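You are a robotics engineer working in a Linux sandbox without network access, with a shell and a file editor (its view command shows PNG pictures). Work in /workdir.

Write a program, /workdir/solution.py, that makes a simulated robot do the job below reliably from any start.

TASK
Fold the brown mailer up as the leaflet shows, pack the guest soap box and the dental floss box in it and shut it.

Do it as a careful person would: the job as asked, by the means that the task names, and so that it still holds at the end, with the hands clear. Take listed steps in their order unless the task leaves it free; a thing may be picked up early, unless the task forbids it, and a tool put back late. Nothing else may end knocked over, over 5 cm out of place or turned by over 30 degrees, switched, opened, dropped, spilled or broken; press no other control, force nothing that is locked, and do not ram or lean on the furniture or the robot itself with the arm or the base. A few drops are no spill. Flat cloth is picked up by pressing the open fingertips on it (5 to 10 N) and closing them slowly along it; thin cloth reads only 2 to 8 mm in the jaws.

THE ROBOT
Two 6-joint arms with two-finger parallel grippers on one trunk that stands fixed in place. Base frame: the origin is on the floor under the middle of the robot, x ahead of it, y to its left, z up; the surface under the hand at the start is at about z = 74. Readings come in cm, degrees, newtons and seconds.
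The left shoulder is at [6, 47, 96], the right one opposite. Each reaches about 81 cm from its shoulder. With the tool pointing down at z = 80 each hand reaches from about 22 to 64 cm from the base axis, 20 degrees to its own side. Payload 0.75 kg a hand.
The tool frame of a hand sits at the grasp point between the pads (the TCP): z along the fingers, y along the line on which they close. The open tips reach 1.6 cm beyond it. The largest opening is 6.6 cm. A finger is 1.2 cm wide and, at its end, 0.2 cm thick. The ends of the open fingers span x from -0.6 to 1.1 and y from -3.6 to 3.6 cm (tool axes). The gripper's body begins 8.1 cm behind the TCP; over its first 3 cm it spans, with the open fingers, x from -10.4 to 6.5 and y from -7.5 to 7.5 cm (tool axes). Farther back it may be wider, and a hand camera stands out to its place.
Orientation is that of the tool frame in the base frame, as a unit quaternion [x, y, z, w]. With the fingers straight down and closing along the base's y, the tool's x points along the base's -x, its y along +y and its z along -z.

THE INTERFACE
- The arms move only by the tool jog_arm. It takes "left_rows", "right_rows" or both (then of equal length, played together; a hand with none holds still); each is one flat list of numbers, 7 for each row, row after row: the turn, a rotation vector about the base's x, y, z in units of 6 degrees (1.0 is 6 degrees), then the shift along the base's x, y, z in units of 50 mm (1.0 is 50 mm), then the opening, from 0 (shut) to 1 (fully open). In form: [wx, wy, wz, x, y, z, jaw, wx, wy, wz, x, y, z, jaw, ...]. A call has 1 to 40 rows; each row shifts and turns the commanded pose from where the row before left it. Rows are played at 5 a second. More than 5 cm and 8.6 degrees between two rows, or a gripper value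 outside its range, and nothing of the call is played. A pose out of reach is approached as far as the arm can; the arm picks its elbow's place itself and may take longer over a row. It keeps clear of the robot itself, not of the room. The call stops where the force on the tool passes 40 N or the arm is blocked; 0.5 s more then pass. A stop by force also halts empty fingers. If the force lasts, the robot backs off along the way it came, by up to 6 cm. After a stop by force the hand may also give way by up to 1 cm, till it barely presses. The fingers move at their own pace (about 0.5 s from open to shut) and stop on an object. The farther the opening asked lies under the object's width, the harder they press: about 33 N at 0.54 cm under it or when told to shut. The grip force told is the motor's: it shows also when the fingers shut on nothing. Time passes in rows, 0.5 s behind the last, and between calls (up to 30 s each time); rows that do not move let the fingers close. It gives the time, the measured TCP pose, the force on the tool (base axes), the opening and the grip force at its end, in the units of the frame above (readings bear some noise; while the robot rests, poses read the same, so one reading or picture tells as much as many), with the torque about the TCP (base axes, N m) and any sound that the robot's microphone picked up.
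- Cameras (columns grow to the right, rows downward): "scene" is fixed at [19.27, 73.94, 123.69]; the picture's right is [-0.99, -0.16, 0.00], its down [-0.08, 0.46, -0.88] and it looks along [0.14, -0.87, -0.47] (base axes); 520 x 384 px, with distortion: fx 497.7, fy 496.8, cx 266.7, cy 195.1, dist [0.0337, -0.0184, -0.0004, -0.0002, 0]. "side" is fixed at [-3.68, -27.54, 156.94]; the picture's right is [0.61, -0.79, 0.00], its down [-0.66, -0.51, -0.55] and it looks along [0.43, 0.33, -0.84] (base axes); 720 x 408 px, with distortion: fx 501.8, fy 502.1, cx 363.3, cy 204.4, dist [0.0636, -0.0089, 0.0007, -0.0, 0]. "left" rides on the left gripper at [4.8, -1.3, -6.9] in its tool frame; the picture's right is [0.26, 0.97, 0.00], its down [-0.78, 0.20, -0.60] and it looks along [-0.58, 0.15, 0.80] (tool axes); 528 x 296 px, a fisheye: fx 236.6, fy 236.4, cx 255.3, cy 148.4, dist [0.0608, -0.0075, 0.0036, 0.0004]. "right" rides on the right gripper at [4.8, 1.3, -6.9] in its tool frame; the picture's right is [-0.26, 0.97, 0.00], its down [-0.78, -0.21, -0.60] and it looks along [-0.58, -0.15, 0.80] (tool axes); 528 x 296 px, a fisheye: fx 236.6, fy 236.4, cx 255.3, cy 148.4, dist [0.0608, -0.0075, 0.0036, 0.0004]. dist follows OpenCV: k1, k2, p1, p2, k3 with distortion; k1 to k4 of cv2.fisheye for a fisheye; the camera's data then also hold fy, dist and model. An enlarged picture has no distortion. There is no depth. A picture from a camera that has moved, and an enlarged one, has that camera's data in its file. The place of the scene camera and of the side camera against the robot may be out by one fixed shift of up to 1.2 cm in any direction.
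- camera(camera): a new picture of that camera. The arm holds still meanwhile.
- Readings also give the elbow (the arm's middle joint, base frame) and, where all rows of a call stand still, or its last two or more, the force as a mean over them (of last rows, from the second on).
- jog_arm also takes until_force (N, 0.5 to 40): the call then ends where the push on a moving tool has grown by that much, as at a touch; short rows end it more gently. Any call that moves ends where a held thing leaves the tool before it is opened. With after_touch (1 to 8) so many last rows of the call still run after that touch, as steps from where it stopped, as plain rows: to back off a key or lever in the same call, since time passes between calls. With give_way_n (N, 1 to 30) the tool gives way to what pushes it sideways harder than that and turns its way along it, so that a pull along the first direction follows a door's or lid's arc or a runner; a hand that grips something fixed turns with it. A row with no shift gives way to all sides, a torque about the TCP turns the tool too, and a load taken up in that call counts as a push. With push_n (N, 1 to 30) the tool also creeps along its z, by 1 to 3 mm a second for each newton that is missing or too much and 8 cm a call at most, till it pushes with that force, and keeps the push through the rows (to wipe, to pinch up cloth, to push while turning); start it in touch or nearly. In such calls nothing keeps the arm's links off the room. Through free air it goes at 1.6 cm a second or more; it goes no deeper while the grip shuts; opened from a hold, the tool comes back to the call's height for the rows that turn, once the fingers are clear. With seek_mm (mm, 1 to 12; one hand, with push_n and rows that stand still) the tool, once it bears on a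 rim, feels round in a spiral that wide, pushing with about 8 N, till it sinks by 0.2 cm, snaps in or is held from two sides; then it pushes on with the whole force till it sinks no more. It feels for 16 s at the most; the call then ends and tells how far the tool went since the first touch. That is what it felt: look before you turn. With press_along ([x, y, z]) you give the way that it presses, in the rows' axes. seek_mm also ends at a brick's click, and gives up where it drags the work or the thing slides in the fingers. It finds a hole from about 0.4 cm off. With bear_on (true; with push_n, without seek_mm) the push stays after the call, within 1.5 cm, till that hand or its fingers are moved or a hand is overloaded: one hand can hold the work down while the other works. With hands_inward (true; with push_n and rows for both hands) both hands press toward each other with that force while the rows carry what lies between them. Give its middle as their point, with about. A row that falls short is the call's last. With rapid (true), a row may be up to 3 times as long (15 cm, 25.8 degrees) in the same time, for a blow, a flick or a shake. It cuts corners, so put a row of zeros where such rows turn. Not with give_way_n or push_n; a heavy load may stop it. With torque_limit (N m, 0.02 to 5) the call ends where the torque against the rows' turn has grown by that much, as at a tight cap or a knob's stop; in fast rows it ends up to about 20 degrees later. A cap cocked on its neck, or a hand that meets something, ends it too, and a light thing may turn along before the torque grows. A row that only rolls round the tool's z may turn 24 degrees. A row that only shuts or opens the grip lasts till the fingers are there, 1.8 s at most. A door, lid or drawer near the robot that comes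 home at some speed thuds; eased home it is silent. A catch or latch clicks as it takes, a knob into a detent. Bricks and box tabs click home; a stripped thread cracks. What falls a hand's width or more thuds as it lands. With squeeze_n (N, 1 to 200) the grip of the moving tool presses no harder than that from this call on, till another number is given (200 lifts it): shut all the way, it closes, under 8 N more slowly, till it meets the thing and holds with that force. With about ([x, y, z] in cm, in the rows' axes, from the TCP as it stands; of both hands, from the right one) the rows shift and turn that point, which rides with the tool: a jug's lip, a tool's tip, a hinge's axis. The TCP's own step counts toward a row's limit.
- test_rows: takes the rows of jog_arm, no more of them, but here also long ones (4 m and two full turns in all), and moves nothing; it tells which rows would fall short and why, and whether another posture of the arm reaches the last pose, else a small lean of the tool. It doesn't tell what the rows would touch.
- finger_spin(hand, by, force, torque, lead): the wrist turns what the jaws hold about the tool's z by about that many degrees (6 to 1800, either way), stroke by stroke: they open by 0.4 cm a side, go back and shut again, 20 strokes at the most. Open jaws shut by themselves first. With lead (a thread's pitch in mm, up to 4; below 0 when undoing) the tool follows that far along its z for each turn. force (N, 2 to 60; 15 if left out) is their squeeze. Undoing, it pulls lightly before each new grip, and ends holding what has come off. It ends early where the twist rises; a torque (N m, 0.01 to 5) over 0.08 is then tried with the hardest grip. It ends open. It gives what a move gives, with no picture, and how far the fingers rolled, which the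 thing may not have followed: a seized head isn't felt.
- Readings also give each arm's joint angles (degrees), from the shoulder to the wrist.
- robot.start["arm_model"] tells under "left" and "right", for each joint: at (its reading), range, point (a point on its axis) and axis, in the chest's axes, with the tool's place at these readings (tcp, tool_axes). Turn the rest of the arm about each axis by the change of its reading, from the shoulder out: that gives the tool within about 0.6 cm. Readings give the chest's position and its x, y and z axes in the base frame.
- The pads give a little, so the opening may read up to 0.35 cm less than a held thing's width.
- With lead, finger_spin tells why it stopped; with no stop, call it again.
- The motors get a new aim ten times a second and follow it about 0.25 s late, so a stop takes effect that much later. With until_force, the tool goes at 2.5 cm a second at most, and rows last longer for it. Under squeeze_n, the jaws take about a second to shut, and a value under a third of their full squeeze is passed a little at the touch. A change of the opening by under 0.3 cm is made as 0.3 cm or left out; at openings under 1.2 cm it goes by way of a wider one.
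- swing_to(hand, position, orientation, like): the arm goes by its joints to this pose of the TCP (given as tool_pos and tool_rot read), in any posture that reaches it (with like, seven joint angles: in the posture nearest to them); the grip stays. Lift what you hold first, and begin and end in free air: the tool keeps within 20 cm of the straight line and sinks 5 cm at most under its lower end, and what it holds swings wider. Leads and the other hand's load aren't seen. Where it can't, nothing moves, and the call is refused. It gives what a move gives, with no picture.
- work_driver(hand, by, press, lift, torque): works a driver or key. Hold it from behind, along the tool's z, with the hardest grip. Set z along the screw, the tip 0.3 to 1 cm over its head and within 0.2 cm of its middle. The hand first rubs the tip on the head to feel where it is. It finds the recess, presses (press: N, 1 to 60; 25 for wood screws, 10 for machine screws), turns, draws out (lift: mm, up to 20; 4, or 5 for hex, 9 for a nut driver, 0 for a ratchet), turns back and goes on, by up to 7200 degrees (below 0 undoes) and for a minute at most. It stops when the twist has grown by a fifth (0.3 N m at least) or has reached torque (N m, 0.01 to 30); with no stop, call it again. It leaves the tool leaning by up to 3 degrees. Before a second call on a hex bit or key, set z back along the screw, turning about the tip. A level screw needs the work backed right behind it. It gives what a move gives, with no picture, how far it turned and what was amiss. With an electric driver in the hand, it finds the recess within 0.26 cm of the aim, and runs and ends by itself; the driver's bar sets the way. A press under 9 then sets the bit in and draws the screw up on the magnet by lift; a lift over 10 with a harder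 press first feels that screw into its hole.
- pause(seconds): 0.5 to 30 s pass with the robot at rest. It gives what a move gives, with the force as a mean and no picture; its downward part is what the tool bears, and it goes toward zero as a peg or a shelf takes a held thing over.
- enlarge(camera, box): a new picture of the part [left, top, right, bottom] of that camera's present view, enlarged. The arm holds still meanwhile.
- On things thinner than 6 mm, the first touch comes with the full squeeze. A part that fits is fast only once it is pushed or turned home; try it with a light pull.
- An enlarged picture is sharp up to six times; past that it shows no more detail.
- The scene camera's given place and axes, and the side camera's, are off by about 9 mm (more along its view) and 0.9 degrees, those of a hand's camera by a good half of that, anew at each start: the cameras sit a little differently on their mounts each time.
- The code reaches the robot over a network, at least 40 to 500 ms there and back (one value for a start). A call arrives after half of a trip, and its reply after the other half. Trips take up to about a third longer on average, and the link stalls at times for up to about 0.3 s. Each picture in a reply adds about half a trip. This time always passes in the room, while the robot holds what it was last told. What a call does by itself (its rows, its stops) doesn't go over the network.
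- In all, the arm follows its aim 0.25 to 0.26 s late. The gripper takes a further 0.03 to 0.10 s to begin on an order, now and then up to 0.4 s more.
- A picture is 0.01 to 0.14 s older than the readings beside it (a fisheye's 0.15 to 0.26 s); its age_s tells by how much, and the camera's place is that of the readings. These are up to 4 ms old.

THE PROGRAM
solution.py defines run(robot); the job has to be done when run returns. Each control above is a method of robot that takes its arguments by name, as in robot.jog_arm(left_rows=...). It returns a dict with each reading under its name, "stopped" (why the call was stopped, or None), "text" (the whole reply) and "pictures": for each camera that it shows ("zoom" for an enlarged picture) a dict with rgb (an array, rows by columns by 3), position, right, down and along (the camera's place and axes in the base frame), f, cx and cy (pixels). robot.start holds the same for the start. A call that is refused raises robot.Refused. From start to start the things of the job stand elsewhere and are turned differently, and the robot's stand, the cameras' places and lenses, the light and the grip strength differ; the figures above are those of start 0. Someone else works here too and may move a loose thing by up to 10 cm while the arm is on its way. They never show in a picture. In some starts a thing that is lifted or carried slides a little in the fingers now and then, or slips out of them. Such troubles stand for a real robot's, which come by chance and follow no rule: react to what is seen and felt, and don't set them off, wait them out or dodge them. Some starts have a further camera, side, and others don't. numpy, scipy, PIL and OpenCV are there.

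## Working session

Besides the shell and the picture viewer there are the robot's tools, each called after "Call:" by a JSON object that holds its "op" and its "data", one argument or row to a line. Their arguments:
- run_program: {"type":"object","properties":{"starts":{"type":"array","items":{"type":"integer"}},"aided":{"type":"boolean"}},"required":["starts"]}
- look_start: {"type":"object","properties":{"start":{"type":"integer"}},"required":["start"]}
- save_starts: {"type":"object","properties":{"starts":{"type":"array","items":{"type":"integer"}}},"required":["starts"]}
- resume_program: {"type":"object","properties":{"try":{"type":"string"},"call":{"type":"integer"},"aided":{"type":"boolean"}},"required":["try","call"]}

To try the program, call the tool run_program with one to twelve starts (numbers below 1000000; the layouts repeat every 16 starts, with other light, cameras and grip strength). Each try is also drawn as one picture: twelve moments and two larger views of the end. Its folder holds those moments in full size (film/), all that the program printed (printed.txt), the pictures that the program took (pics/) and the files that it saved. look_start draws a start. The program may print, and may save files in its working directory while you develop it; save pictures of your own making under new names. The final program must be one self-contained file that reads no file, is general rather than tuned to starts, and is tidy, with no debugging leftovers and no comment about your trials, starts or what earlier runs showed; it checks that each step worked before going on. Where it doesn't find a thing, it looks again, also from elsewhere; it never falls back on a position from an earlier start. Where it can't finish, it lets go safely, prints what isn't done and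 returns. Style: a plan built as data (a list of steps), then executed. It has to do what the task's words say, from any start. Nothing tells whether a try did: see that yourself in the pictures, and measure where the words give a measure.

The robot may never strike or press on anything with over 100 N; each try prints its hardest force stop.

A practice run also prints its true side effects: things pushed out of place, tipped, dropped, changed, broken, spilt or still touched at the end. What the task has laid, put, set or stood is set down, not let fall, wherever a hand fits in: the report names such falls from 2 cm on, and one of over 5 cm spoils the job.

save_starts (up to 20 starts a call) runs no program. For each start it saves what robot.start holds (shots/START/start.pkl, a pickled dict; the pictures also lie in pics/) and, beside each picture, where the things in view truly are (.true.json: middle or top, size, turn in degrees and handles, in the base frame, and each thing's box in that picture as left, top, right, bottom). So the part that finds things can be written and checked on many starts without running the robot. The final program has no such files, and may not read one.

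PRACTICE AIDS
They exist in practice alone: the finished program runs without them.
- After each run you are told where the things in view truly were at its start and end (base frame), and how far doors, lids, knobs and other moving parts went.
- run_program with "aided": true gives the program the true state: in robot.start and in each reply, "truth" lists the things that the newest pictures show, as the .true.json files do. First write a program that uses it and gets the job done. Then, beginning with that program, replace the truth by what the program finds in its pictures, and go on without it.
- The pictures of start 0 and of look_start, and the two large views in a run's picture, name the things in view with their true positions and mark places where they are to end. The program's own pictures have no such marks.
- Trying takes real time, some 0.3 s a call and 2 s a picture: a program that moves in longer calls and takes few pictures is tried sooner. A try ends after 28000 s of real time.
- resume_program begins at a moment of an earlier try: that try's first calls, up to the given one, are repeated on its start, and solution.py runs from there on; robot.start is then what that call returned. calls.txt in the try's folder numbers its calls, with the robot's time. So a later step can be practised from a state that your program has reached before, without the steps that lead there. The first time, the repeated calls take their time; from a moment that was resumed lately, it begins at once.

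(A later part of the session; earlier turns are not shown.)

```bash
cd /workdir && ls && wc -l src/*.py && cat src/d_steps.py
```

```text
exp
keep
pics
runs
shots
sim
solution.py
src
start0
tools
view
  240 src/a_model.py
  319 src/b_motion.py
  412 src/c_vision.py
  787 src/d_steps.py
 1758 total


# ---------------------------------------------------------------- the steps

def pointing(heading, dip, roll=0, lean=0):
    """Tool axes in the mailer's frame, as for the left hand.

    heading 0 points to the lid and 90 inward, dip 90 is straight down; roll 0 has the hand camera
    underneath; lean then tips the whole hand toward the robot."""
    return rot_y(-lean) @ rot_z(-heading) @ rot_y(90 + dip) @ rot_z(roll)


def slide_in(start, distance):
    """A fingertip is set on the table and moved ahead just above it."""
    ahead = unit(start.axes[:, 2] * (1, 1, 0))
    start = start.but(point=(*start.point[:2], TABLE + 0.15))
    return [start.moved(3 * UP), start.moved(0.9 * UP), start.but(rows=3),
            start.moved(distance * ahead + 0.45 * UP, pace=0.7)]


WALLS = {'back': 1, 'front': -1}
ROLL = ('outer', 'top', 'inner')
INSIDE_PIN = ('pin', (0.3, 2.5), (90, 70, 60, 12))
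PACKING = pointing(0, 70, 180)
ELBOW_ROOM = 30.5           # the hands work low over the table this far to either side of the mailer


class Job:
    def __init__(self, robot):
        self.robot = robot
        self.arms = Arms(robot)
        self.eyes = Eyes(robot, self.arms)
        self.mailer = Mailer(34, 0, 0)
        self.seen = False           # whether nothing has touched the mailer since the last look
        self.room = None
        self.places = {}
        self.goods = {}
        self.packed = {}            # for each packed good, how far to the left it lies
        self.holds = {}
        self.clicked = set()

    def attempt(self, step):
        """Does a step, then looks at the mailer."""
        self.guarded(step, *step.act)
        self.seen = False
        for _ in range(2 * self.is_surveyed()):
            self.guarded(step, Job.look, step.moves)

    def guarded(self, step, method, *arguments):
        try:
            method(self, *arguments)
        except (Failed, self.robot.Refused) as trouble:
            print(f'Trouble with "{step.words}": {trouble}')
            self.back_off()

    # -------- helpers

    def aim(self, hand, point, axes, opening, finger=0, force=(0, 0, 0), mailer=None, **more):
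        """A pose given in the mailer's frame as for the left hand, mirrored for the right one."""
        mailer = mailer or self.mailer
        s, frame = SIDE[hand], mailer.axes
        mirror = np.diag([1, s, 1])
        return Aim(mailer.at(*mirror @ point), frame @ mirror @ axes @ mirror, opening, s * finger,
                   frame @ mirror @ force, **more)

    def seen_by(self, hand, panel, u, v, z, mailer=None):
        """Where a point of the flat blank is in the mailer's frame, both mirrored for the right hand."""
        s, mailer = SIDE[hand], mailer or self.mailer
        return mailer.local(mailer.point(panel, u, s * v, z)) * (1, s, 1)

    def obstacles(self):
        frames = self.mailer.frames()
        points = np.vstack([PANEL_POINTS[name] @ axes.T + shift for name, (axes, shift) in frames.items()])
        return np.c_[points, np.full(len(points), 0.3)]

    def travel(self, paths):
        self.arms.travel(paths, self.obstacles())

    def follow(self, hand, path, settle_at=None, **options):
        """Travels to the path's first pose and goes through the others."""
        self.travel({hand: path})
        if settle_at is not None:
            if settle_at:
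                self.arms.stroke({hand: path[1:settle_at + 1]})
            self.arms.settle(hand)
        rest = path[(settle_at or 0) + 1:]
        if rest:
            self.arms.stroke({hand: rest}, **options)

    def together(self, path_of, settle_at):
        paths = {hand: path_of(hand) for hand in SIDE}
        self.travel(paths)
        if settle_at:
            self.arms.stroke({hand: path[1:settle_at + 1] for hand, path in paths.items()})
        self.arms.settle(*SIDE)
        self.arms.stroke({hand: path[settle_at + 1:] for hand, path in paths.items()})

    def peer(self, hand, place, axes, distance):
        """The pose from which a hand's camera sees a place over its fingertips."""
        camera = place - axes @ (CLEAR_SIGHT * (1, SIDE[hand], 1)) * distance
        return Aim(camera + axes @ (TIP - (4.8, -1.3 * SIDE[hand], -6.9)), axes, FULL_OPEN)

    def sight(self, hand, axes, target, distance, mailer=None):
        """The same for a place and axes given in the mailer's frame."""
        aim = self.aim(hand, target, axes, 0, mailer=mailer)
        return self.peer(hand, aim.point, aim.axes, distance)

    def views_from(self, axes, target, distance, mailer=None):
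        self.travel({hand: [self.sight(hand, axes, target, distance, mailer)] for hand in SIDE if hand not in self.holds})
        self.arms.wait(0.5)
        return [self.eyes.view(hand) for hand in SIDE]

    def lookout(self):
        return (pointing(80, 48), (2, 2, 7), 29) if self.is_tray() else (pointing(85, 68), (0, 7, 2), 27)

    def stand_by(self, *hands):
        self.travel({hand: [self.sight(hand, *self.lookout())] for hand in hands})

    def look(self, unsure=()):
        """Finds the mailer and its folds anew, if need be from higher up."""
        if self.seen:
            return
        hidden = [crease for crease in CREASES if not carried_by('lid', crease)
                  and (self.is_tray() or crease.split()[0] in self.holds)]
        if self.is_tray():
            self.mailer = self.mailer.but({crease: 89 for crease in hidden})
        for lookout in (self.lookout(), (pointing(90, 88), (0, 0, 0), 42), (pointing(70, 80), (0, 0, 0), 36)):
            x, y, heading = self.mailer.state[:3]
            views = self.views_from(*lookout, Mailer(np.clip(x, 30, 48), np.clip(y, -10, 10), np.clip(heading, -10, 10)))
            mailer, share = self.eyes.track(views, self.mailer, unsure, set(hidden) - set(WALLS))
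            if share > 0.42:
                moved = np.linalg.norm(mailer.at(0, 0, 0) - self.mailer.at(0, 0, 0))
                self.mailer, self.seen = mailer, True
                if self.holds and moved > 2.5:
                    raise Failed('the mailer has slipped from under the hand')
                return
            if self.holds:
                raise Failed('the mailer is not where it is held')
        raise Failed('the mailer is not to be seen')

    def over(self, hand, place):
        """Tool axes that suit a place on the table: straight down when near, leaning when far."""
        x, y, _ = place - shoulder(hand)
        return pointing(-np.degrees(np.arctan2(y, x)), np.interp(np.hypot(x, y), (35, 60), (90, 62)))

    def survey(self):
        """Finds the flat mailer, tunes arms and cameras on it, and chooses where on the table to work."""
        views = [self.eyes.view(hand) for hand in SIDE]
        views += self.views_from(pointing(50, 90), (4, 27, 0), 38) + self.views_from(pointing(90, 90), (2, 5, 0), 38)
        mailer, match = search_blank(views[2:] + [View(self.robot.camera(camera='scene')['pictures']['scene'])])
        if match < 0.3:
            self.mailer = Mailer(self.mailer.state[0] + 5, 0, 0)
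            raise Failed('the flat mailer is not to be seen')
        x, y, _ = mailer.at(4, 0, 0)
        self.mailer, middle = mailer, Mailer(np.clip(x, 34, 42), np.clip(y, -7, 7), 0)
        for axes, target, distance in [(pointing(90, 72, 65), (-3, 6, 0), 21), (pointing(90, 88), (0, 7, 0), 19),
                                       (pointing(100, 55, -20), (2, 0, 5), 22), (pointing(100, 50, -90), (9, 5, 0), 22),
                                       (pointing(90, 75, -70), (5, 7, 0), 22), (pointing(30, 75, -50), (4, 12, 0), 22)]:
            views += self.views_from(axes, target, distance, middle)
        self.mailer, share = self.eyes.calibrate(views, mailer)
        if share < SURE_SHARE:
            self.mailer = Mailer(34, 0, 0)
            raise Failed('the pictures of the mailer do not agree')
        found = {name: search_good(views[:6], name) for name in GOODS}
        self.goods = {name: Good(name, place, None) for name, place in found.items() if place is not None}
        self.room = room_on_table(views[:6], self.mailer, self.goods.values())
        self.places = {'blank': self.best_place(33, 26.5), 'box': self.best_place(41, 12)}

    def room_at(self, points):
        return sample(self.room, points[..., 1::-1] - GRID[0, 0, 1::-1])

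    def best_place(self, liked, length):
        """Where the mailer has room on the table and both hands reach it well."""
        needed = [(u, s * v, 0) for s in (1, -1) for u, v in
                  [(-9, 16), (-4, 20), (-1, 23), (9, 16), (0.7 * length, 12.6), (length, 6), (length, 0)]]
        places = corners(np.arange(30, 45), np.arange(-6, 7), (0,))
        room = self.room_at(places[:, None] + needed)
        return places[np.argmin(np.abs(places - (liked, 0, 0)) @ (1, 1.2, 0) + 4 * np.maximum(2 - room, 0).max(1))]

    # -------- holding the mailer

    def hold(self, hand, how, *where):
        """Has one hand hold the mailer, and the other look at it."""
        if self.holds != {hand: (how, where)}:
            self.let_go()
            self.stand_by(OTHER[hand])
            self.holds, self.seen = {hand: (how, where)}, False
            self.follow(hand, getattr(self, how)(hand, *where), 1)
            excess = self.arms[hand].force[2] - 25
            if excess > 0:
                self.arms.stroke({hand: [self.arms[hand].aim.but(force=self.arms[hand].aim.force + excess * UP, rows=1)]})
        self.look()

    def let_go(self):
        holds, self.holds = self.holds, {}
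        for hand, (how, _) in holds.items():
            free = self.arms[hand].aim.but(force=(0, 0, 0), rows=3)
            free = free.but(opening=3) if how == 'clamp' else free.moved(0.8 * UP)
            self.seen = False
            self.arms.stroke({hand: [free, free.backed(6, pace=3, rows=1).moved(2 * UP)]})

    def back_off(self):
        """Sets down what is carried, and frees both hands from whatever they were doing."""
        self.holds, self.seen = {}, False
        for hand in SIDE:
            arm = self.arms[hand]
            if arm.squeeze == GENTLE_SQUEEZE and arm.width > 1:
                with suppress(Failed, self.robot.Refused):
                    self.arms.stroke({hand: [arm.pose().but(point=(*arm.pose().point[:2], TABLE + 1), opening=0)]},
                                     until_force=12)
            arm.squeeze = FULL_SQUEEZE
            free = arm.pose().moved(0.4 * UP, opening=min(arm.width + 2, FULL_OPEN), rows=4)
            if free.point[2] < TABLE + 24:
                with suppress(Failed, self.robot.Refused):
                    self.arms.stroke({hand: [free, free.backed(6, rows=1).moved(2 * UP)]})

    def pin(self, hand, place, posture, opening=0, force=19):
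        """Presses the card down with both fingertips; place is that of the one nearer the lid."""
        axes = pointing(*posture)
        on = self.aim(hand, (*place, CARD + 0.5 * abs(axes[2, 0])), axes, opening, 1).by_finger(0)
        return [on.backed(4).moved(3 * UP), on.moved(0.8 * UP), on.but(force=-force * UP, rows=4)]

    def clamp(self, hand, mailer=None):
        """Grips the front wall, stands it upright and presses it down."""
        shape = (mailer or self.mailer).copy()

        def at(angle, opening, **more):
            shape['front'] = angle
            point = self.seen_by(hand, 'front', -HALF_DEPTH - 3.8, 2.6, CARD / 2, shape)
            return self.aim(hand, point, pointing(90, 54, 180, 90 - angle), opening, mailer=shape, **more)

        now = self.mailer['front']
        return [at(now, 3).backed(6), at(now, 3), at(now, 0, rows=3), at(86, 0, force=-10 * UP, rows=3)]

    def work_place(self):
        return self.places['blank' if self.mailer['back'] < 60 else 'box']

    def line_up(self):
        """Slides the mailer to where it is worked on, with its lid away from the robot."""
        self.let_go()
        self.look()
        standing = max(self.mailer[hand + ' outer'] for hand in SIDE) > 20
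        if standing:
            self.hold(self.nearer_hand(self.mailer.at(0, 0, 0)), 'clamp')
        stages = [self.mailer.copy() for _ in range(6)]
        for stage, part in zip(stages, np.linspace(0, 1, 6)):
            stage.state[:3] += part * (self.work_place() - stage.state[:3])
        if standing:
            self.arms.stroke({hand: [self.clamp(hand, stage)[-1].but(force=(0, 0, 0)) for stage in stages]
                              for hand in self.holds})
            self.mailer = stages[-1]
            self.let_go()
            return
        turned = self.mailer.state[2]
        spread = rot_z(-turned / 2)[:, 1] * np.interp(abs(turned), (10, 25), (11.5, 8))

        def slide(hand):
            path = [Aim(stage.at(*vec(2, 0, CARD + 0.2) + SIDE[hand] * spread), pointing(95 * SIDE[hand], 62), 0,
                        force=-5 * UP, pace=1, rows=2) for stage in stages]
            path[1:] = [b.but(force=b.force + 3 * unit(b.point - a.point + 1e-9)) for a, b in zip(path, path[1:])]
            return [path[0].moved(lift * UP, force=(0, 0, 0)) for lift in (3, 0.8)] + path + [path[-1].but(force=-5 * UP)] \
                + [path[-1].moved(lift * UP, force=(0, 0, 0), pace=3) for lift in (0.8, 4)]

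        self.together(slide, 1)
        self.mailer = stages[-1]

    def nearer_hand(self, place):
        return 'left' if place[1] > 0 else 'right'

    def find(self, name):
        """Looks for a good where it was last seen, then in the mailer, then all over the table."""
        last = [self.goods.pop(name).place] if name in self.goods else []
        places = last + [self.mailer.at(0, 0, 0)] + list(corners((36, 54), (22, -22, 42, -42), (TABLE,)))
        for place in places:
            hand = self.nearer_hand(place)
            if self.is_tray() and self.is_within(place):
                self.travel({hand: [self.aim(hand, (-0.5, 0, 12), PACKING, FULL_OPEN)]})
                guesses = [self.mailer.at(0.4, v, CARD) for v in (2.7, -2.7)]
            else:
                self.travel({hand: [self.peer(hand, place, self.over(hand, place), 36 if self.is_by_the_lid(place) else 24)]})
                guesses = [None]
            self.arms.wait(0.5)
            for guess in guesses:
                good = self.eyes.spot(hand, name, guess)
                if good:
                    self.goods[name] = good
                    return good
            self.stand_by(hand)
        raise Failed(f'the {name} is not to be seen')

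    def slide_good(self, good, goal):
        """Draws a good along with the fingertips on its top."""
        hand = self.nearer_hand(good.place)
        leaning = self.is_by_the_lid(good.place) and good.place[0] > 35
        start, end = (Aim(place + (good.size[2] + 0.1) * UP, self.mailer.axes @ PACKING if leaning else self.over(hand, place),
                          1.5, force=-4 * UP, rows=3) for place in (good.place, goal))
< truncated lines 315-505 >
..."Slides the lower fingertip under a side's lifted edge and stands the side up for a while."""
        self.hold(OTHER[hand], 'clamp')

        def at(v, z, **more):
            return self.aim(hand, (-2.2, v, z), pointing(90, 34, -90), FULL_OPEN, 1, **more)

        arc = [at(HALF_WIDTH + radius * cos(angle) + CARD, radius * sin(angle), pace=1.2)
               for angle, radius in [(8, 10.2), (18, 9.7), (35, 9.5), (52, 9.5), (70, 9.5), (90, 9.5)]]
        self.follow(hand, slide_in(at(22.2, 0), 2) + arc, 1)
        self.arms.wait(2)
        self.arms.stroke({hand: arc[:1:-1] + [arc[2].backed(4)]})
        self.mailer[hand + ' outer'] = 38

    def roll_side(self, hand):
        """Rolls a raised side over the ears, strokes it down till its tab clicks into the slot, and presses it home."""
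        self.hold(OTHER[hand], 'clamp')
        names = [f'{hand} {name}' for name in ROLL]
        outer, curl = self.mailer[names[0]], self.mailer[names[1]] + self.mailer[names[2]]

        def at(v, z, dip=90, lean=26, opening=0, finger=-1, **more):
            axes = pointing(90, dip, -90) @ rot_y(-lean)
            return self.aim(hand, (-0.7, v, z), axes, opening, finger, **{'pace': 0.8, **more})

        def outside(panel, v, outer, curl=0):
            top = min(0.6 * curl, 88)
            shape = self.mailer.but(dict(zip(names, (outer, top, curl - top))))
            return self.seen_by(hand, f'{hand} {panel}', 0, v, -0.1, shape)[1:]

        def on(outer, curl, radius, dip=90, lean=26):
            v, z = outside('inner', INNER_HINGE + radius, outer, curl)
            return at(v, z, dip, lean, (np.interp(curl, (20, 90, 130), (12, 10.6, 9.3)) - v) / sin(dip) * (outer > 80))

        def behind(outer):
            return at(*outside('outer', HALF_WIDTH + 4.3, outer), max(outer - 20, 28), np.interp(outer, (40, 90), (5, 26)),
                      FULL_OPEN, 1)

        if outer > 75:
            path = [at(4.5, z, opening=5.5) for z in (9, 7, 3)]
        elif curl > 60:
            path = [behind(outer - 15).backed(7)] + [behind(angle) for angle in np.linspace(outer - 15, 90, 4)] \
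                + [behind(94).but(rows=4), on(90, 100, 4.5, 70).but(opening=5.8), on(90, 105, 3, 70).but(opening=4.3, rows=4)]
        else:
            path = [on(15, 0, 4, 48, 5).backed(3), on(22, 0, 4, 48, 5), on(40, 5, 4, 48, 5), on(58, 7, 4, 52, 5),
                    on(72, 9, 3.5, 58, 5), on(86, 20, 3, 62, 12), on(90, 45, 2.8, 62, 20), on(90, 68, 2.8, 62),
                    on(90, 90, 2.8, 66), on(90, 110, 2.8, 72)]
        if outer <= 75:
            path += [on(90, 130, 3, 80), on(90, 148, 3.3)]
        self.clicked.discard(hand)
        self.arms.heard = ''
        self.follow(hand, path + [on(90, 160, 3.5), on(90, 170, 3.6)], 1)
        self.arms[hand].squeeze = GENTLE_SQUEEZE
        self.arms.stroke({hand: [at(8.5, 2.4, finger=0, rows=7), at(8.5, 0.9, finger=0, force=-22 * UP, rows=7)]})
        self.arms.wait(2)
        self.arms[hand].squeeze = FULL_SQUEEZE
        free = at(8.5, 1.7, opening=2.4, finger=0, rows=3)
        self.arms.stroke({hand: [free.but(opening=0.8), free, free.backed(7), at(12, 11, 80, pace=3)]})
        self.mailer = self.mailer.but(dict.fromkeys(names, 90))
        if 'click' in self.arms.heard or outer > 84:
            self.clicked.add(hand)

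    def fold_tuck(self, hand):
        self.hold(OTHER[hand], 'clamp')
        shape, start = self.mailer.copy(), self.mailer['tuck']

        def at(angle, opening=0, **more):
            shape['tuck'] = angle
            point = self.seen_by(hand, 'tuck', TUCK_HINGE + 3.4, 5.3, CARD / 2, shape)
            axes = pointing(90, 18, 0, shape['back'] + shape['lid'] + angle - 90)
            return self.aim(hand, point, axes, opening, **more)

        self.follow(hand, [at(start, 4).backed(6), at(start, 4), at(start, rows=5)]
                    + [at(angle) for angle in np.linspace(start, 130, 10)], 0)
        self.arms.wait(3)
        self.arms.stroke({hand: [at(115), at(95), at(78), at(78, 3, rows=3), at(78, 3).backed(7, pace=2.5)]})
        self.mailer['tuck'] = 75

    def bend_wings(self):
        """Grips both lid wings and turns them forward."""
        self.let_go()
        self.look()
        shape = self.mailer.copy()

        def at(hand, angle, opening=0, **more):
            wing = hand + ' wing'
            shape[wing] = angle
            point = self.seen_by(hand, wing, LID_HINGE + 5.6, WING_HINGE + 2.4, CARD / 2, shape)
            return self.aim(hand, point, pointing(90 - angle, 15, 0, shape['back'] + shape['lid'] - 90), opening, **more)

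        def fold(hand):
            start = self.mailer[hand + ' wing']
            return [at(hand, start, 4.5).backed(7), at(hand, start, 4.5), at(hand, start, rows=6)] \
                + [at(hand, angle) for angle in np.linspace(start, 86, 7)]

        self.together(fold, 0)
        self.arms.wait(3)
        self.arms.stroke({hand: [at(hand, 66), at(hand, 48), at(hand, 48, 4, rows=3), at(hand, 48, 4).backed(6, pace=2.5)]
                          for hand in SIDE})
        self.mailer['left wing'] = self.mailer['right wing'] = 45

    def press_wings(self):
        """Pushes both wings on toward the lid, and pinches them against it so that they stay square."""
        self.let_go()
        self.look()
        shape = self.mailer.copy()
        axes = pointing(90, 15, 0, shape['back'] + shape['lid'] - 90)

        def at(hand, angle, behind=0.15, **more):
            wing = hand + ' wing'
            shape[wing] = angle
            point = self.seen_by(hand, wing, LID_HINGE + 5.4, WING_HINGE + 3.7, CARD / 2 - behind, shape)
            opening = 3.7 * sin(angle) + CARD + np.interp(angle, (100, 135), (1.2, 0))
            return self.aim(hand, point, axes, opening, -1, **{'pace': 0.8, **more})

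        def fold(hand):
            start = self.mailer[hand + ' wing']
            return [at(hand, start, 1).backed(6), at(hand, start, 1, pace=1.5)] \
                + [at(hand, angle) for angle in np.linspace(start, 160, 10)]

        self.together(fold, 1)
        self.arms.wait(7)
        self.arms.stroke({hand: [at(hand, angle, rows=3) for angle in (140, 120, 100, 85)] + [at(hand, 85).backed(8, pace=2)]
                          for hand in SIDE})
        self.mailer['left wing'] = self.mailer['right wing'] = 93

    def steady(self, hand):
        """Presses on the top of a side wall, from outside."""
        on = self.aim(hand, (-0.8, 8.3, 6.55), pointing(90, 36, 180), 6)
        return [on.backed(4).moved(2 * UP), on.moved(0.8 * UP), on.but(force=-14 * UP, rows=4)]

    def lower_lid(self, hand):
        self.hold(OTHER[hand], 'steady')
        shape, start = self.mailer.copy(), self.mailer['lid']

        def at(angle, behind=0.15, **more):
            shape['lid'] = angle
            point = self.seen_by(hand, 'lid', TUCK_HINGE - 1.8, 1, CARD / 2 - behind, shape)
            return self.aim(hand, point, pointing(90, 45, 180, np.interp(angle, (0, 70), (-28, 0))), 0, **{'pace': 1, **more})

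        self.follow(hand, [at(start, 2).backed(5), at(start, 2)] + [at(angle) for angle in np.linspace(start, 70, 8)], 1)
        self.arms.wait(3)
        self.arms.stroke({hand: [at(55), at(40), at(30), at(30).backed(5, pace=2)]})
        self.mailer['lid'] = 38

    def shut_lid(self, hand):
        self.hold(OTHER[hand], 'steady')
        shape, lid, tuck = self.mailer.copy(), self.mailer['lid'], self.mailer['tuck']

        def on(panel, u):
            return self.seen_by(hand, panel, TUCK_HINGE + u, 0, -0.15, shape)

        def astride(lid, tuck, push=0.0):
            """One fingertip on the tuck flap, the other on the lid; the back wall gives to the push."""
            shape['lid'], shape['tuck'], shape['back'] = lid, tuck, 85 if push else self.mailer['back']
            u, _, z = on('lid', -2.5) - on('tuck', 3.4)
            axes = pointing(90, 76, 0, np.degrees(np.arctan2(z, u)))
            return self.aim(hand, on('tuck', 3.4), axes, np.hypot(u, z), -1, (push, 0, -push), pace=0.6, rows=2)

        def atop(lid, press=3.0, **more):
            shape['lid'], shape['back'] = lid, 87
            return self.aim(hand, on('lid', -2.5), pointing(90, 76, 0, 10), 5, 1, -press * UP, pace=0.6, **more)

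        touch = astride(lid, tuck)
        self.follow(hand, [touch.backed(6), touch.backed(1.2, pace=1.5), touch, astride(lid + 4, (tuck + 112) / 2, 2),
                           astride(lid + 9, 112, 4), astride(57, 114, 4)], 1)
        self.arms.settle(hand)
        self.arms.stroke({hand: [astride(64, 113, 4), astride(72, 110, 4)]})
        self.arms.settle(hand)
        self.arms.stroke({hand: [atop(71, rows=6), atop(80), atop(90)]})
        self.arms.stroke({hand: [atop(94, 14, rows=5)]})
        self.arms.stroke({hand: [atop(85, 0), atop(85, 0).backed(8, pace=2)]})
        self.mailer['lid'] = self.mailer['tuck'] = 90
        self.let_go()

    # -------- what counts as done

    def is_surveyed(self):
        return bool(self.places)

    def is_within(self, place):
        return bool(np.all(np.abs(self.mailer.local(place)[:2]) < (HALF_DEPTH, HALF_WIDTH)))

    def is_by_the_lid(self, place):
        return self.mailer['back'] > 20 and np.linalg.norm(self.mailer.local(place)) < 27

    def is_aside(self, name):
        """Whether a good lies out of the hands' way and within easy reach."""
        if name not in self.goods:
            return False
        place = self.goods[name].place
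        return all(abs(place[1] - y) > ELBOW_ROOM for _, y, _ in self.places.values()) and place[0] > 26 \
            and np.linalg.norm((place - shoulder(self.nearer_hand(place)))[:2]) < 56.5

    def is_cleared(self, name):
        return self.is_tray() or self.is_aside(name)

    def is_lined_up(self):
        if not self.places:
            return False
        off = self.mailer.state[:3] - self.work_place()
        begun = self.mailer.state[3:].max() > 7
        return self.is_shut() or max(np.hypot(*off[:2]), abs(off[2]) / 2.5) < (3.5 if begun else 1.8)

    def is_flicked(self, hand, wall):
        return self.mailer[f'{hand} {wall} ear'] > 7 or self.mailer[wall] > 12

    def is_lifted(self, wall):
        return self.mailer[wall] >= 22

    def is_upright(self, wall):
        return self.mailer[wall] > 80 or any(self.mailer[f'{hand} {wall} ear'] > 45 for hand in SIDE)

    def is_turned_in(self, hand, wall):
        return self.mailer[f'{hand} {wall} ear'] > 70 or self.mailer[hand + ' outer'] > 30

    def is_curled(self, hand):
        return self.seen_by(hand, hand + ' inner', 0, 20.85, 0)[2] > 0.8 or self.mailer[hand + ' outer'] > 30

    def is_rolled(self, hand):
        return hand in self.clicked and self.mailer[hand + ' outer'] > 75

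    def is_tray(self):
        return all(map(self.is_rolled, SIDE))

    def is_packed(self, name):
        return name in self.packed

    def is_folded(self, degrees, *creases):
        return all(self.mailer[crease] > degrees for crease in creases) or self.is_shut()

    def is_shut(self):
        return self.mailer['lid'] > 84


def panel_points(outline, gap=1.5):
    """Points spread over a panel."""
    low, high = outline.min(0), outline.max(0)
    grid = corners(*[np.linspace(a, b, int((b - a) / gap) + 2) for a, b in zip(low, high)], (CARD / 2,))
    inside = [cv2.pointPolygonTest(outline.astype(np.float32), tuple(p[:2]), True) > -0.2 for p in grid]
    return np.vstack([grid[inside], np.c_[outline, np.full(len(outline), CARD / 2)]])


PANEL_POINTS = {name: panel_points(panel['outline']) for name, panel in PANELS.items()}


# ---------------------------------------------------------------- the plan

# act and done are a method of Job with its arguments; moves names the parts to look at afterwards.
# A step that is not needed is left as it is once its tries are used up.
Step = namedtuple('Step', 'words act done moves tries needed', defaults=((), 4, True))


def make_plan():
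    plan = [Step('find the mailer', (Job.survey,), (Job.is_surveyed,))]
    plan += [Step(f'slide the {name} aside', (Job.set_aside, name), (Job.is_cleared, name), tries=3, needed=False)
             for name in GOODS]
    plan += [Step('line the mailer up', (Job.line_up,), (Job.is_lined_up,), tries=10, needed=False)]
    for wall in WALLS:
        plan += [Step(f'lift the {hand} {wall} ear', (Job.flick_ear, hand, wall), (Job.is_flicked, hand, wall),
                      [f'{hand} {wall} ear'], 6) for hand in SIDE]
        moves = [wall] + [f'{hand} {wall} ear' for hand in SIDE]
        plan += [Step(f'lift the {wall} wall', (Job.raise_wall, wall), (Job.is_lifted, wall), moves),
                 Step(f'stand the {wall} wall up', (Job.raise_wall, wall), (Job.is_folded, 72, wall), moves),
                 Step(f'square the {wall} wall', (Job.raise_wall, wall), (Job.is_upright, wall), moves, 1, False)]
    for hand in ('right', 'left'):
        plan += [Step(f'turn the {hand} {wall} ear in', (Job.fold_ear, hand, wall), (Job.is_turned_in, hand, wall),
                      [f'{hand} {wall} ear']) for wall in ('front', 'back')]
        plan += [Step(f'lift the {hand} side', (Job.flick_side, hand), (Job.is_curled, hand), [hand + ' outer'], 6)]
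    for hand in SIDE:
        plan += [Step(f'raise the {hand} side', (Job.raise_side, hand), (Job.is_folded, 24, hand + ' outer'), [hand], 5),
                 Step(f'roll the {hand} side in', (Job.roll_side, hand), (Job.is_rolled, hand), [hand], 6)]
    plan += [Step(f'pack the {name}', (Job.pack, name), (Job.is_packed, name), tries=7) for name in GOODS]
    wings = [hand + ' wing' for hand in SIDE]
    return plan + [Step('fold the tuck flap', (Job.fold_tuck, 'right'), (Job.is_folded, 55, 'tuck'), ['tuck']),
                   Step('bend the wings', (Job.bend_wings,), (Job.is_folded, 30, *wings), wings),
                   Step('square the wings', (Job.press_wings,), (Job.is_folded, 84, *wings), wings),
                   Step('lower the lid', (Job.lower_lid, 'left'), (Job.is_folded, 28, 'lid'), ['lid']),
                   Step('shut the lid', (Job.shut_lid, 'left'), (Job.is_shut,), ['lid', 'tuck'], 5)]


def work(job, plan):
    """Always does the first step that is not done, and looks at what came of it."""
    tried = Counter()
    while True:
        left = [step for step in plan
                if not step.done[0](job, *step.done[1:]) and (step.needed or tried[step.words] < step.tries)]
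        if not left or tried[left[0].words] == left[0].tries:
            return left
        step = left[0]
        tried[step.words] += 1
        job.attempt(step)


def run(robot):
    job = Job(robot)
    for hand in SIDE:
        job.arms.anchor(hand)
    left = work(job, make_plan())
    with suppress(Failed, robot.Refused):
        job.let_go()
        job.stand_by(*SIDE)
    print('Not done: ' + ', '.join(step.words for step in left if step.needed) if left else 'The mailer is packed and shut.')
```

```bash
cd /workdir && sed -n 305,510p src/d_steps.py
```

```text
        good = self.find(name)
        if not self.is_aside(name):
            hand, y = self.nearer_hand(good.place), GRID[..., 1]
            aside = np.min([SIDE[hand] * (y - place[1]) for place in self.places.values()], 0)
            lacking = np.max([ELBOW_ROOM + 3 - aside, 5.5 - self.room, 35 - GRID[..., 0], 0 * y,
                              np.linalg.norm((GRID - shoulder(hand))[..., :2], axis=2) - 52], 0)
            cost = np.linalg.norm(GRID - good.place, axis=2) + 8 * lacking
            self.slide_good(good, GRID[np.unravel_index(cost.argmin(), cost.shape)])
            self.find(name)

    def grip_on(self, hand, good):
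        """The better of the two grips across a good with the lean that the hand needs in the mailer."""
        arm, options = self.arms[hand], []
        for heading in (good.heading, good.heading + 180):
            grip = Aim(good.place + 0.75 * UP, rot_z(heading) @ PACKING, FULL_OPEN)
            q = arm.posture([grip])
            body = arm.balls(q, FULL_OPEN)[:6]
            gap = min(clearance(body, self.obstacles()), self.room_at(body).min() * 0.3 + 1)
            options.append((1000 * arm.strain([grip, grip.moved(7 * UP)], q) + 30 * max(1 - gap, 0)
                            + 2 * max(58 - q[2], 0) + 0.1 * abs(q[5]), heading, grip))
        return min(options)[2]

    def pack(self, name):
        self.let_go()
        self.look()
        good = self.find(name)
        hand = self.nearer_hand(good.place)
        goal = self.mailer.at(0.5, 2.8 * (-np.sign(sum(self.packed.values())) or SIDE[hand]), CARD)
        if not self.is_within(good.place):
            if not self.is_aside(name):
                self.set_aside(name)
            self.carry(hand, self.pick(hand, name), goal)
        elif not self.lies_well(good):
            self.slide_good(good, goal)
        if self.lies_well(self.find(name)):
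            self.packed[name] = self.mailer.local(self.goods[name].place)[1]

    def lies_well(self, good):
        """Whether a good lies in the mailer, clear of where the wings and the tuck flap come down."""
        return bool(np.all(np.abs(self.mailer.local(good.corners())[:, :2] - (0.7, 0)) < (4.7, 6.9)))

    def pick(self, hand, name):
        """Comes down on a good, looking again on the way, and grips it gently."""
        arm, good = self.arms[hand], self.goods[name]
        grip = self.grip_on(hand, good)
        self.travel({hand: [grip.moved(7 * UP), grip]})
        for height in (3, 0):
            self.arms.wait(0.5)
            again = self.eyes.spot(hand, name, good.place)
            if not again or np.linalg.norm(again.place - good.place) > 1.5 or abs(wrap(again.heading - good.heading, 180)) > 15:
                raise Failed(f'the {name} is not where it was')
            grip = grip.moved(again.place - good.place, axes=rot_z(wrap(again.heading - good.heading, 180)) @ grip.axes)
            good = self.goods[name] = again
            self.arms.stroke({hand: [grip.moved(height * UP)]})
            self.arms.settle(hand)
        arm.squeeze = GENTLE_SQUEEZE
        self.arms.stroke({hand: [grip.but(opening=0), grip.but(opening=0, rows=5)]})
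        self.check_grip(hand, good)
        return good

    def check_grip(self, hand, good):
        if abs(self.arms[hand].width - good.size[1] + 0.1) > 0.55:
            raise Failed(f'the {good.name} is not between the fingers')

    def carry(self, hand, good, goal):
        """Carries a good low over the table, lifts it over the side wall and sets it down inside."""
        arm, grip = self.arms[hand], self.arms[hand].aim
        held = grip.moved(1.2 * UP, rows=2)
        square, beside, above = (self.aim(hand, point, PACKING, 0, pace=2.5)
                                 for point in ((-2, 29, 2), (-1, 16.5, 2), (-1, 15.5, 8)))
        twist = to_rotvec(square.axes @ grip.axes.T)[2]
        ways = [[held.toward(square, part).but(axes=rot_z(part * degrees) @ held.axes) for part in np.linspace(0, 1, 7)]
                for degrees in (twist, twist - 360 * np.sign(twist))]
        self.arms.stroke({hand: min(ways, key=lambda way: arm.strain(way, arm.wanted)) + [beside]})
        good.place = vec(*beside.point[:2], TABLE)
        self.check_grip(hand, good)
        self.arms.wait(0.5)
        tips = arm.pose().point
        seen = self.eyes.spot(hand, good.name, tips - 0.75 * UP)
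        slid = np.clip((seen.place - tips) @ self.mailer.axes[:, 0], -0.6, 2.5) if seen else 0
        down = Aim(goal + 0.7 * UP - slid * self.mailer.axes[:, 0], above.axes, 0, pace=1.8)
        self.seen = False
        self.arms.stroke({hand: [above, down.moved(7 * UP, pace=2.5), down.moved(2.2 * UP)]})
        good.place = goal
        self.arms.settle(hand)
        self.arms.stroke({hand: [down.but(rows=3), down.but(force=-2 * UP, rows=2)]})
        arm.squeeze = FULL_SQUEEZE
        free = down.but(opening=good.size[1] + 0.9)
        self.arms.stroke({hand: [free, free.but(rows=3), free.moved(2 * UP), self.aim(hand, (-0.5, 1, 12), PACKING, free.opening)]})

    # -------- the goods

    # -------- folding

    def flick(self, hand, edge, heading, length, angle=50, push=14):
        """Lifts a flap off the table by a fingertip pushed on its edge, and lets it spring back part way."""
        held = self.arms[OTHER[hand]].aim
        touch = self.aim(hand, (*edge, 0.15), pointing(heading, 68, -90), 5.5, 1)
        ahead = unit(touch.axes[:, 2] * (1, 1, 0))

        def braced(path):
            self.arms.stroke({hand: path, OTHER[hand]: [held.but(force=held.force - 0.5 * aim.force * (1, 1, 0), rows=1)
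                                                        for aim in path]})

        before = touch.moved(-0.6 * ahead)
        self.follow(hand, [before.moved(3 * UP), before.moved(0.8 * UP)], 1)
        braced([before.but(force=-6 * UP, rows=3), touch.but(force=5 * ahead - 5 * UP, rows=3),
                touch.but(force=push * ahead - 4.5 * UP, rows=5)])
        touch = touch.moved((self.arms[hand].pose(touch.finger).point - touch.point) * (1, 1, 0))
        path = []
        for a in np.linspace(0, angle, 8)[1:]:
            along = ahead * cos(a) - UP * sin(a)
            path.append(touch.moved(length * (ahead - along), force=push * along, pace=0.5))
        braced(path + [path[-1].but(rows=8), path[3], path[3].moved(-1.5 * ahead, force=(0, 0, 0), rows=3)])

    def flick_ear(self, hand, wall):
        s = WALLS[wall]
        self.hold(OTHER[hand], 'pin', (7.5 * s + 2.75, 4), (90, 60), 5.5)
        self.flick(hand, (7.5 * s, 13.2), 90, 4.7)
        self.mailer[f'{hand} {wall} ear'] = 14

    def raise_wall(self, wall):
        self.let_go()
        self.look()
        s, start, shape = WALLS[wall], max(self.mailer[wall], 0), self.mailer.copy()
        flat = start < 22
        dip, most, rest = (3, 62, 32) if flat else (27, 164, 88)
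        place = self.mailer.state[:3]
        goal = place * (1, 1, 0) if flat else self.places['box']

        def at(hand, angle, opening=0, finger=0, down=0, carried=0, **more):
            ear = f'{hand} {wall} ear'
            shape.state[:3] = place + carried * (goal - place)
            shape[wall], shape[ear] = angle, 43 if flat else np.interp(angle, (35, 90, 164), (28, -8, -38))
            point = self.seen_by(hand, ear, s * (HALF_DEPTH + 3.1), EAR_HINGE + 1.8, CARD / 2, shape)
            axes = pointing(90 - s * shape[ear], dip, 0, s * (angle - 90))
            return self.aim(hand, point, axes, opening, finger, -down * UP, shape, **more)

        def fold(hand):
            path = slide_in(at(hand, 0, 3.6, s).backed(5.9), 2.4) if start < 12 else \
                [at(hand, start, 5).backed(distance) for distance in (8, 5, 2.5, 0)]
            path += [at(hand, start, rows=6), at(hand, start, rows=2)]
            for part in np.linspace(0, 1, 11)[1:]:
                angle = start + part * (most - start)
                path.append(at(hand, angle, down=angle / 40, carried=ramp(part, 0.2, 0.8)))
            return path

        def release(hand):
            free = at(hand, rest, 4, carried=1, rows=3)
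            return [at(hand, angle, down=2, carried=1) for angle in np.linspace(most, rest, 5)[1:]] \
                + [free.but(opening=0, rows=4), free, free.backed(6, pace=2.5)]

        self.together(fold, 1)
        self.arms.wait(9)
        self.arms.stroke({hand: release(hand) for hand in SIDE})
        self.mailer = shape

    def fold_ear(self, hand, wall):
        """Pushes an ear far in with one finger, while the other backs the wall from outside."""
        self.hold(OTHER[hand], *INSIDE_PIN)
        s, ear = WALLS[wall], f'{hand} {wall} ear'
        start = min(self.mailer[ear], 60)

        def at(angle, behind=0.15, **more):
            along = np.interp(angle, (0, 60, 140), (3.6, 3.4, 3.9))
            shape = self.mailer.but({wall: 90, ear: angle})
            point = self.seen_by(hand, ear, s * (HALF_DEPTH + 2.7), EAR_HINGE + along, CARD / 2 - behind, shape)
            span = HALF_DEPTH + CARD / 2 - s * point[0] + np.interp(angle, (100, 122), (1.2, 0.1))
            return self.aim(hand, point, pointing(90 - 3 * s, 25), span * ramp(angle, 30, 75), -s, **{'pace': 0.7, **more})

        path = [at(start, 2).backed(4), at(start, 2, pace=1.5)]
        self.follow(hand, path + [at(angle) for angle in np.linspace(start + 10, 148, 10)], 1)
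        self.arms.wait(7)
        self.arms.stroke({hand: [at(122), at(100), at(85), at(75).backed(4, pace=2)]})
        self.mailer[ear] = 84

    def flick_side(self, hand):
        self.hold(OTHER[hand], *INSIDE_PIN)
        self.flick(hand, (0.1, 21), 90, 5.7)
        self.mailer = self.mailer.but({hand + ' outer': 5, hand + ' top': 1, hand + ' inner': 1})

    def raise_side(self, hand):
        """Slides the lower fingertip under a side's lifted edge and stands the side up for a while."""
        self.hold(OTHER[hand], 'clamp')

        def at(v, z, **more):
            return self.aim(hand, (-2.2, v, z), pointing(90, 34, -90), FULL_OPEN, 1, **more)

        arc = [at(HALF_WIDTH + radius * cos(angle) + CARD, radius * sin(angle), pace=1.2)
               for angle, radius in [(8, 10.2), (18, 9.7), (35, 9.5), (52, 9.5), (70, 9.5), (90, 9.5)]]
        self.follow(hand, slide_in(at(22.2, 0), 2) + arc, 1)
        self.arms.wait(2)
        self.arms.stroke({hand: arc[:1:-1] + [arc[2].backed(4)]})
        self.mailer[hand + ' outer'] = 38

    def roll_side(self, hand):
        """Rolls a raised side over the ears, strokes it down till its tab clicks into the slot, and presses it home."""
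        self.hold(OTHER[hand], 'clamp')
        names = [f'{hand} {name}' for name in ROLL]
        outer, curl = self.mailer[names[0]], self.mailer[names[1]] + self.mailer[names[2]]

        def at(v, z, dip=90, lean=26, opening=0, finger=-1, **more):
            axes = pointing(90, dip, -90) @ rot_y(-lean)
            return self.aim(hand, (-0.7, v, z), axes, opening, finger, **{'pace': 0.8, **more})

        def outside(panel, v, outer, curl=0):
```

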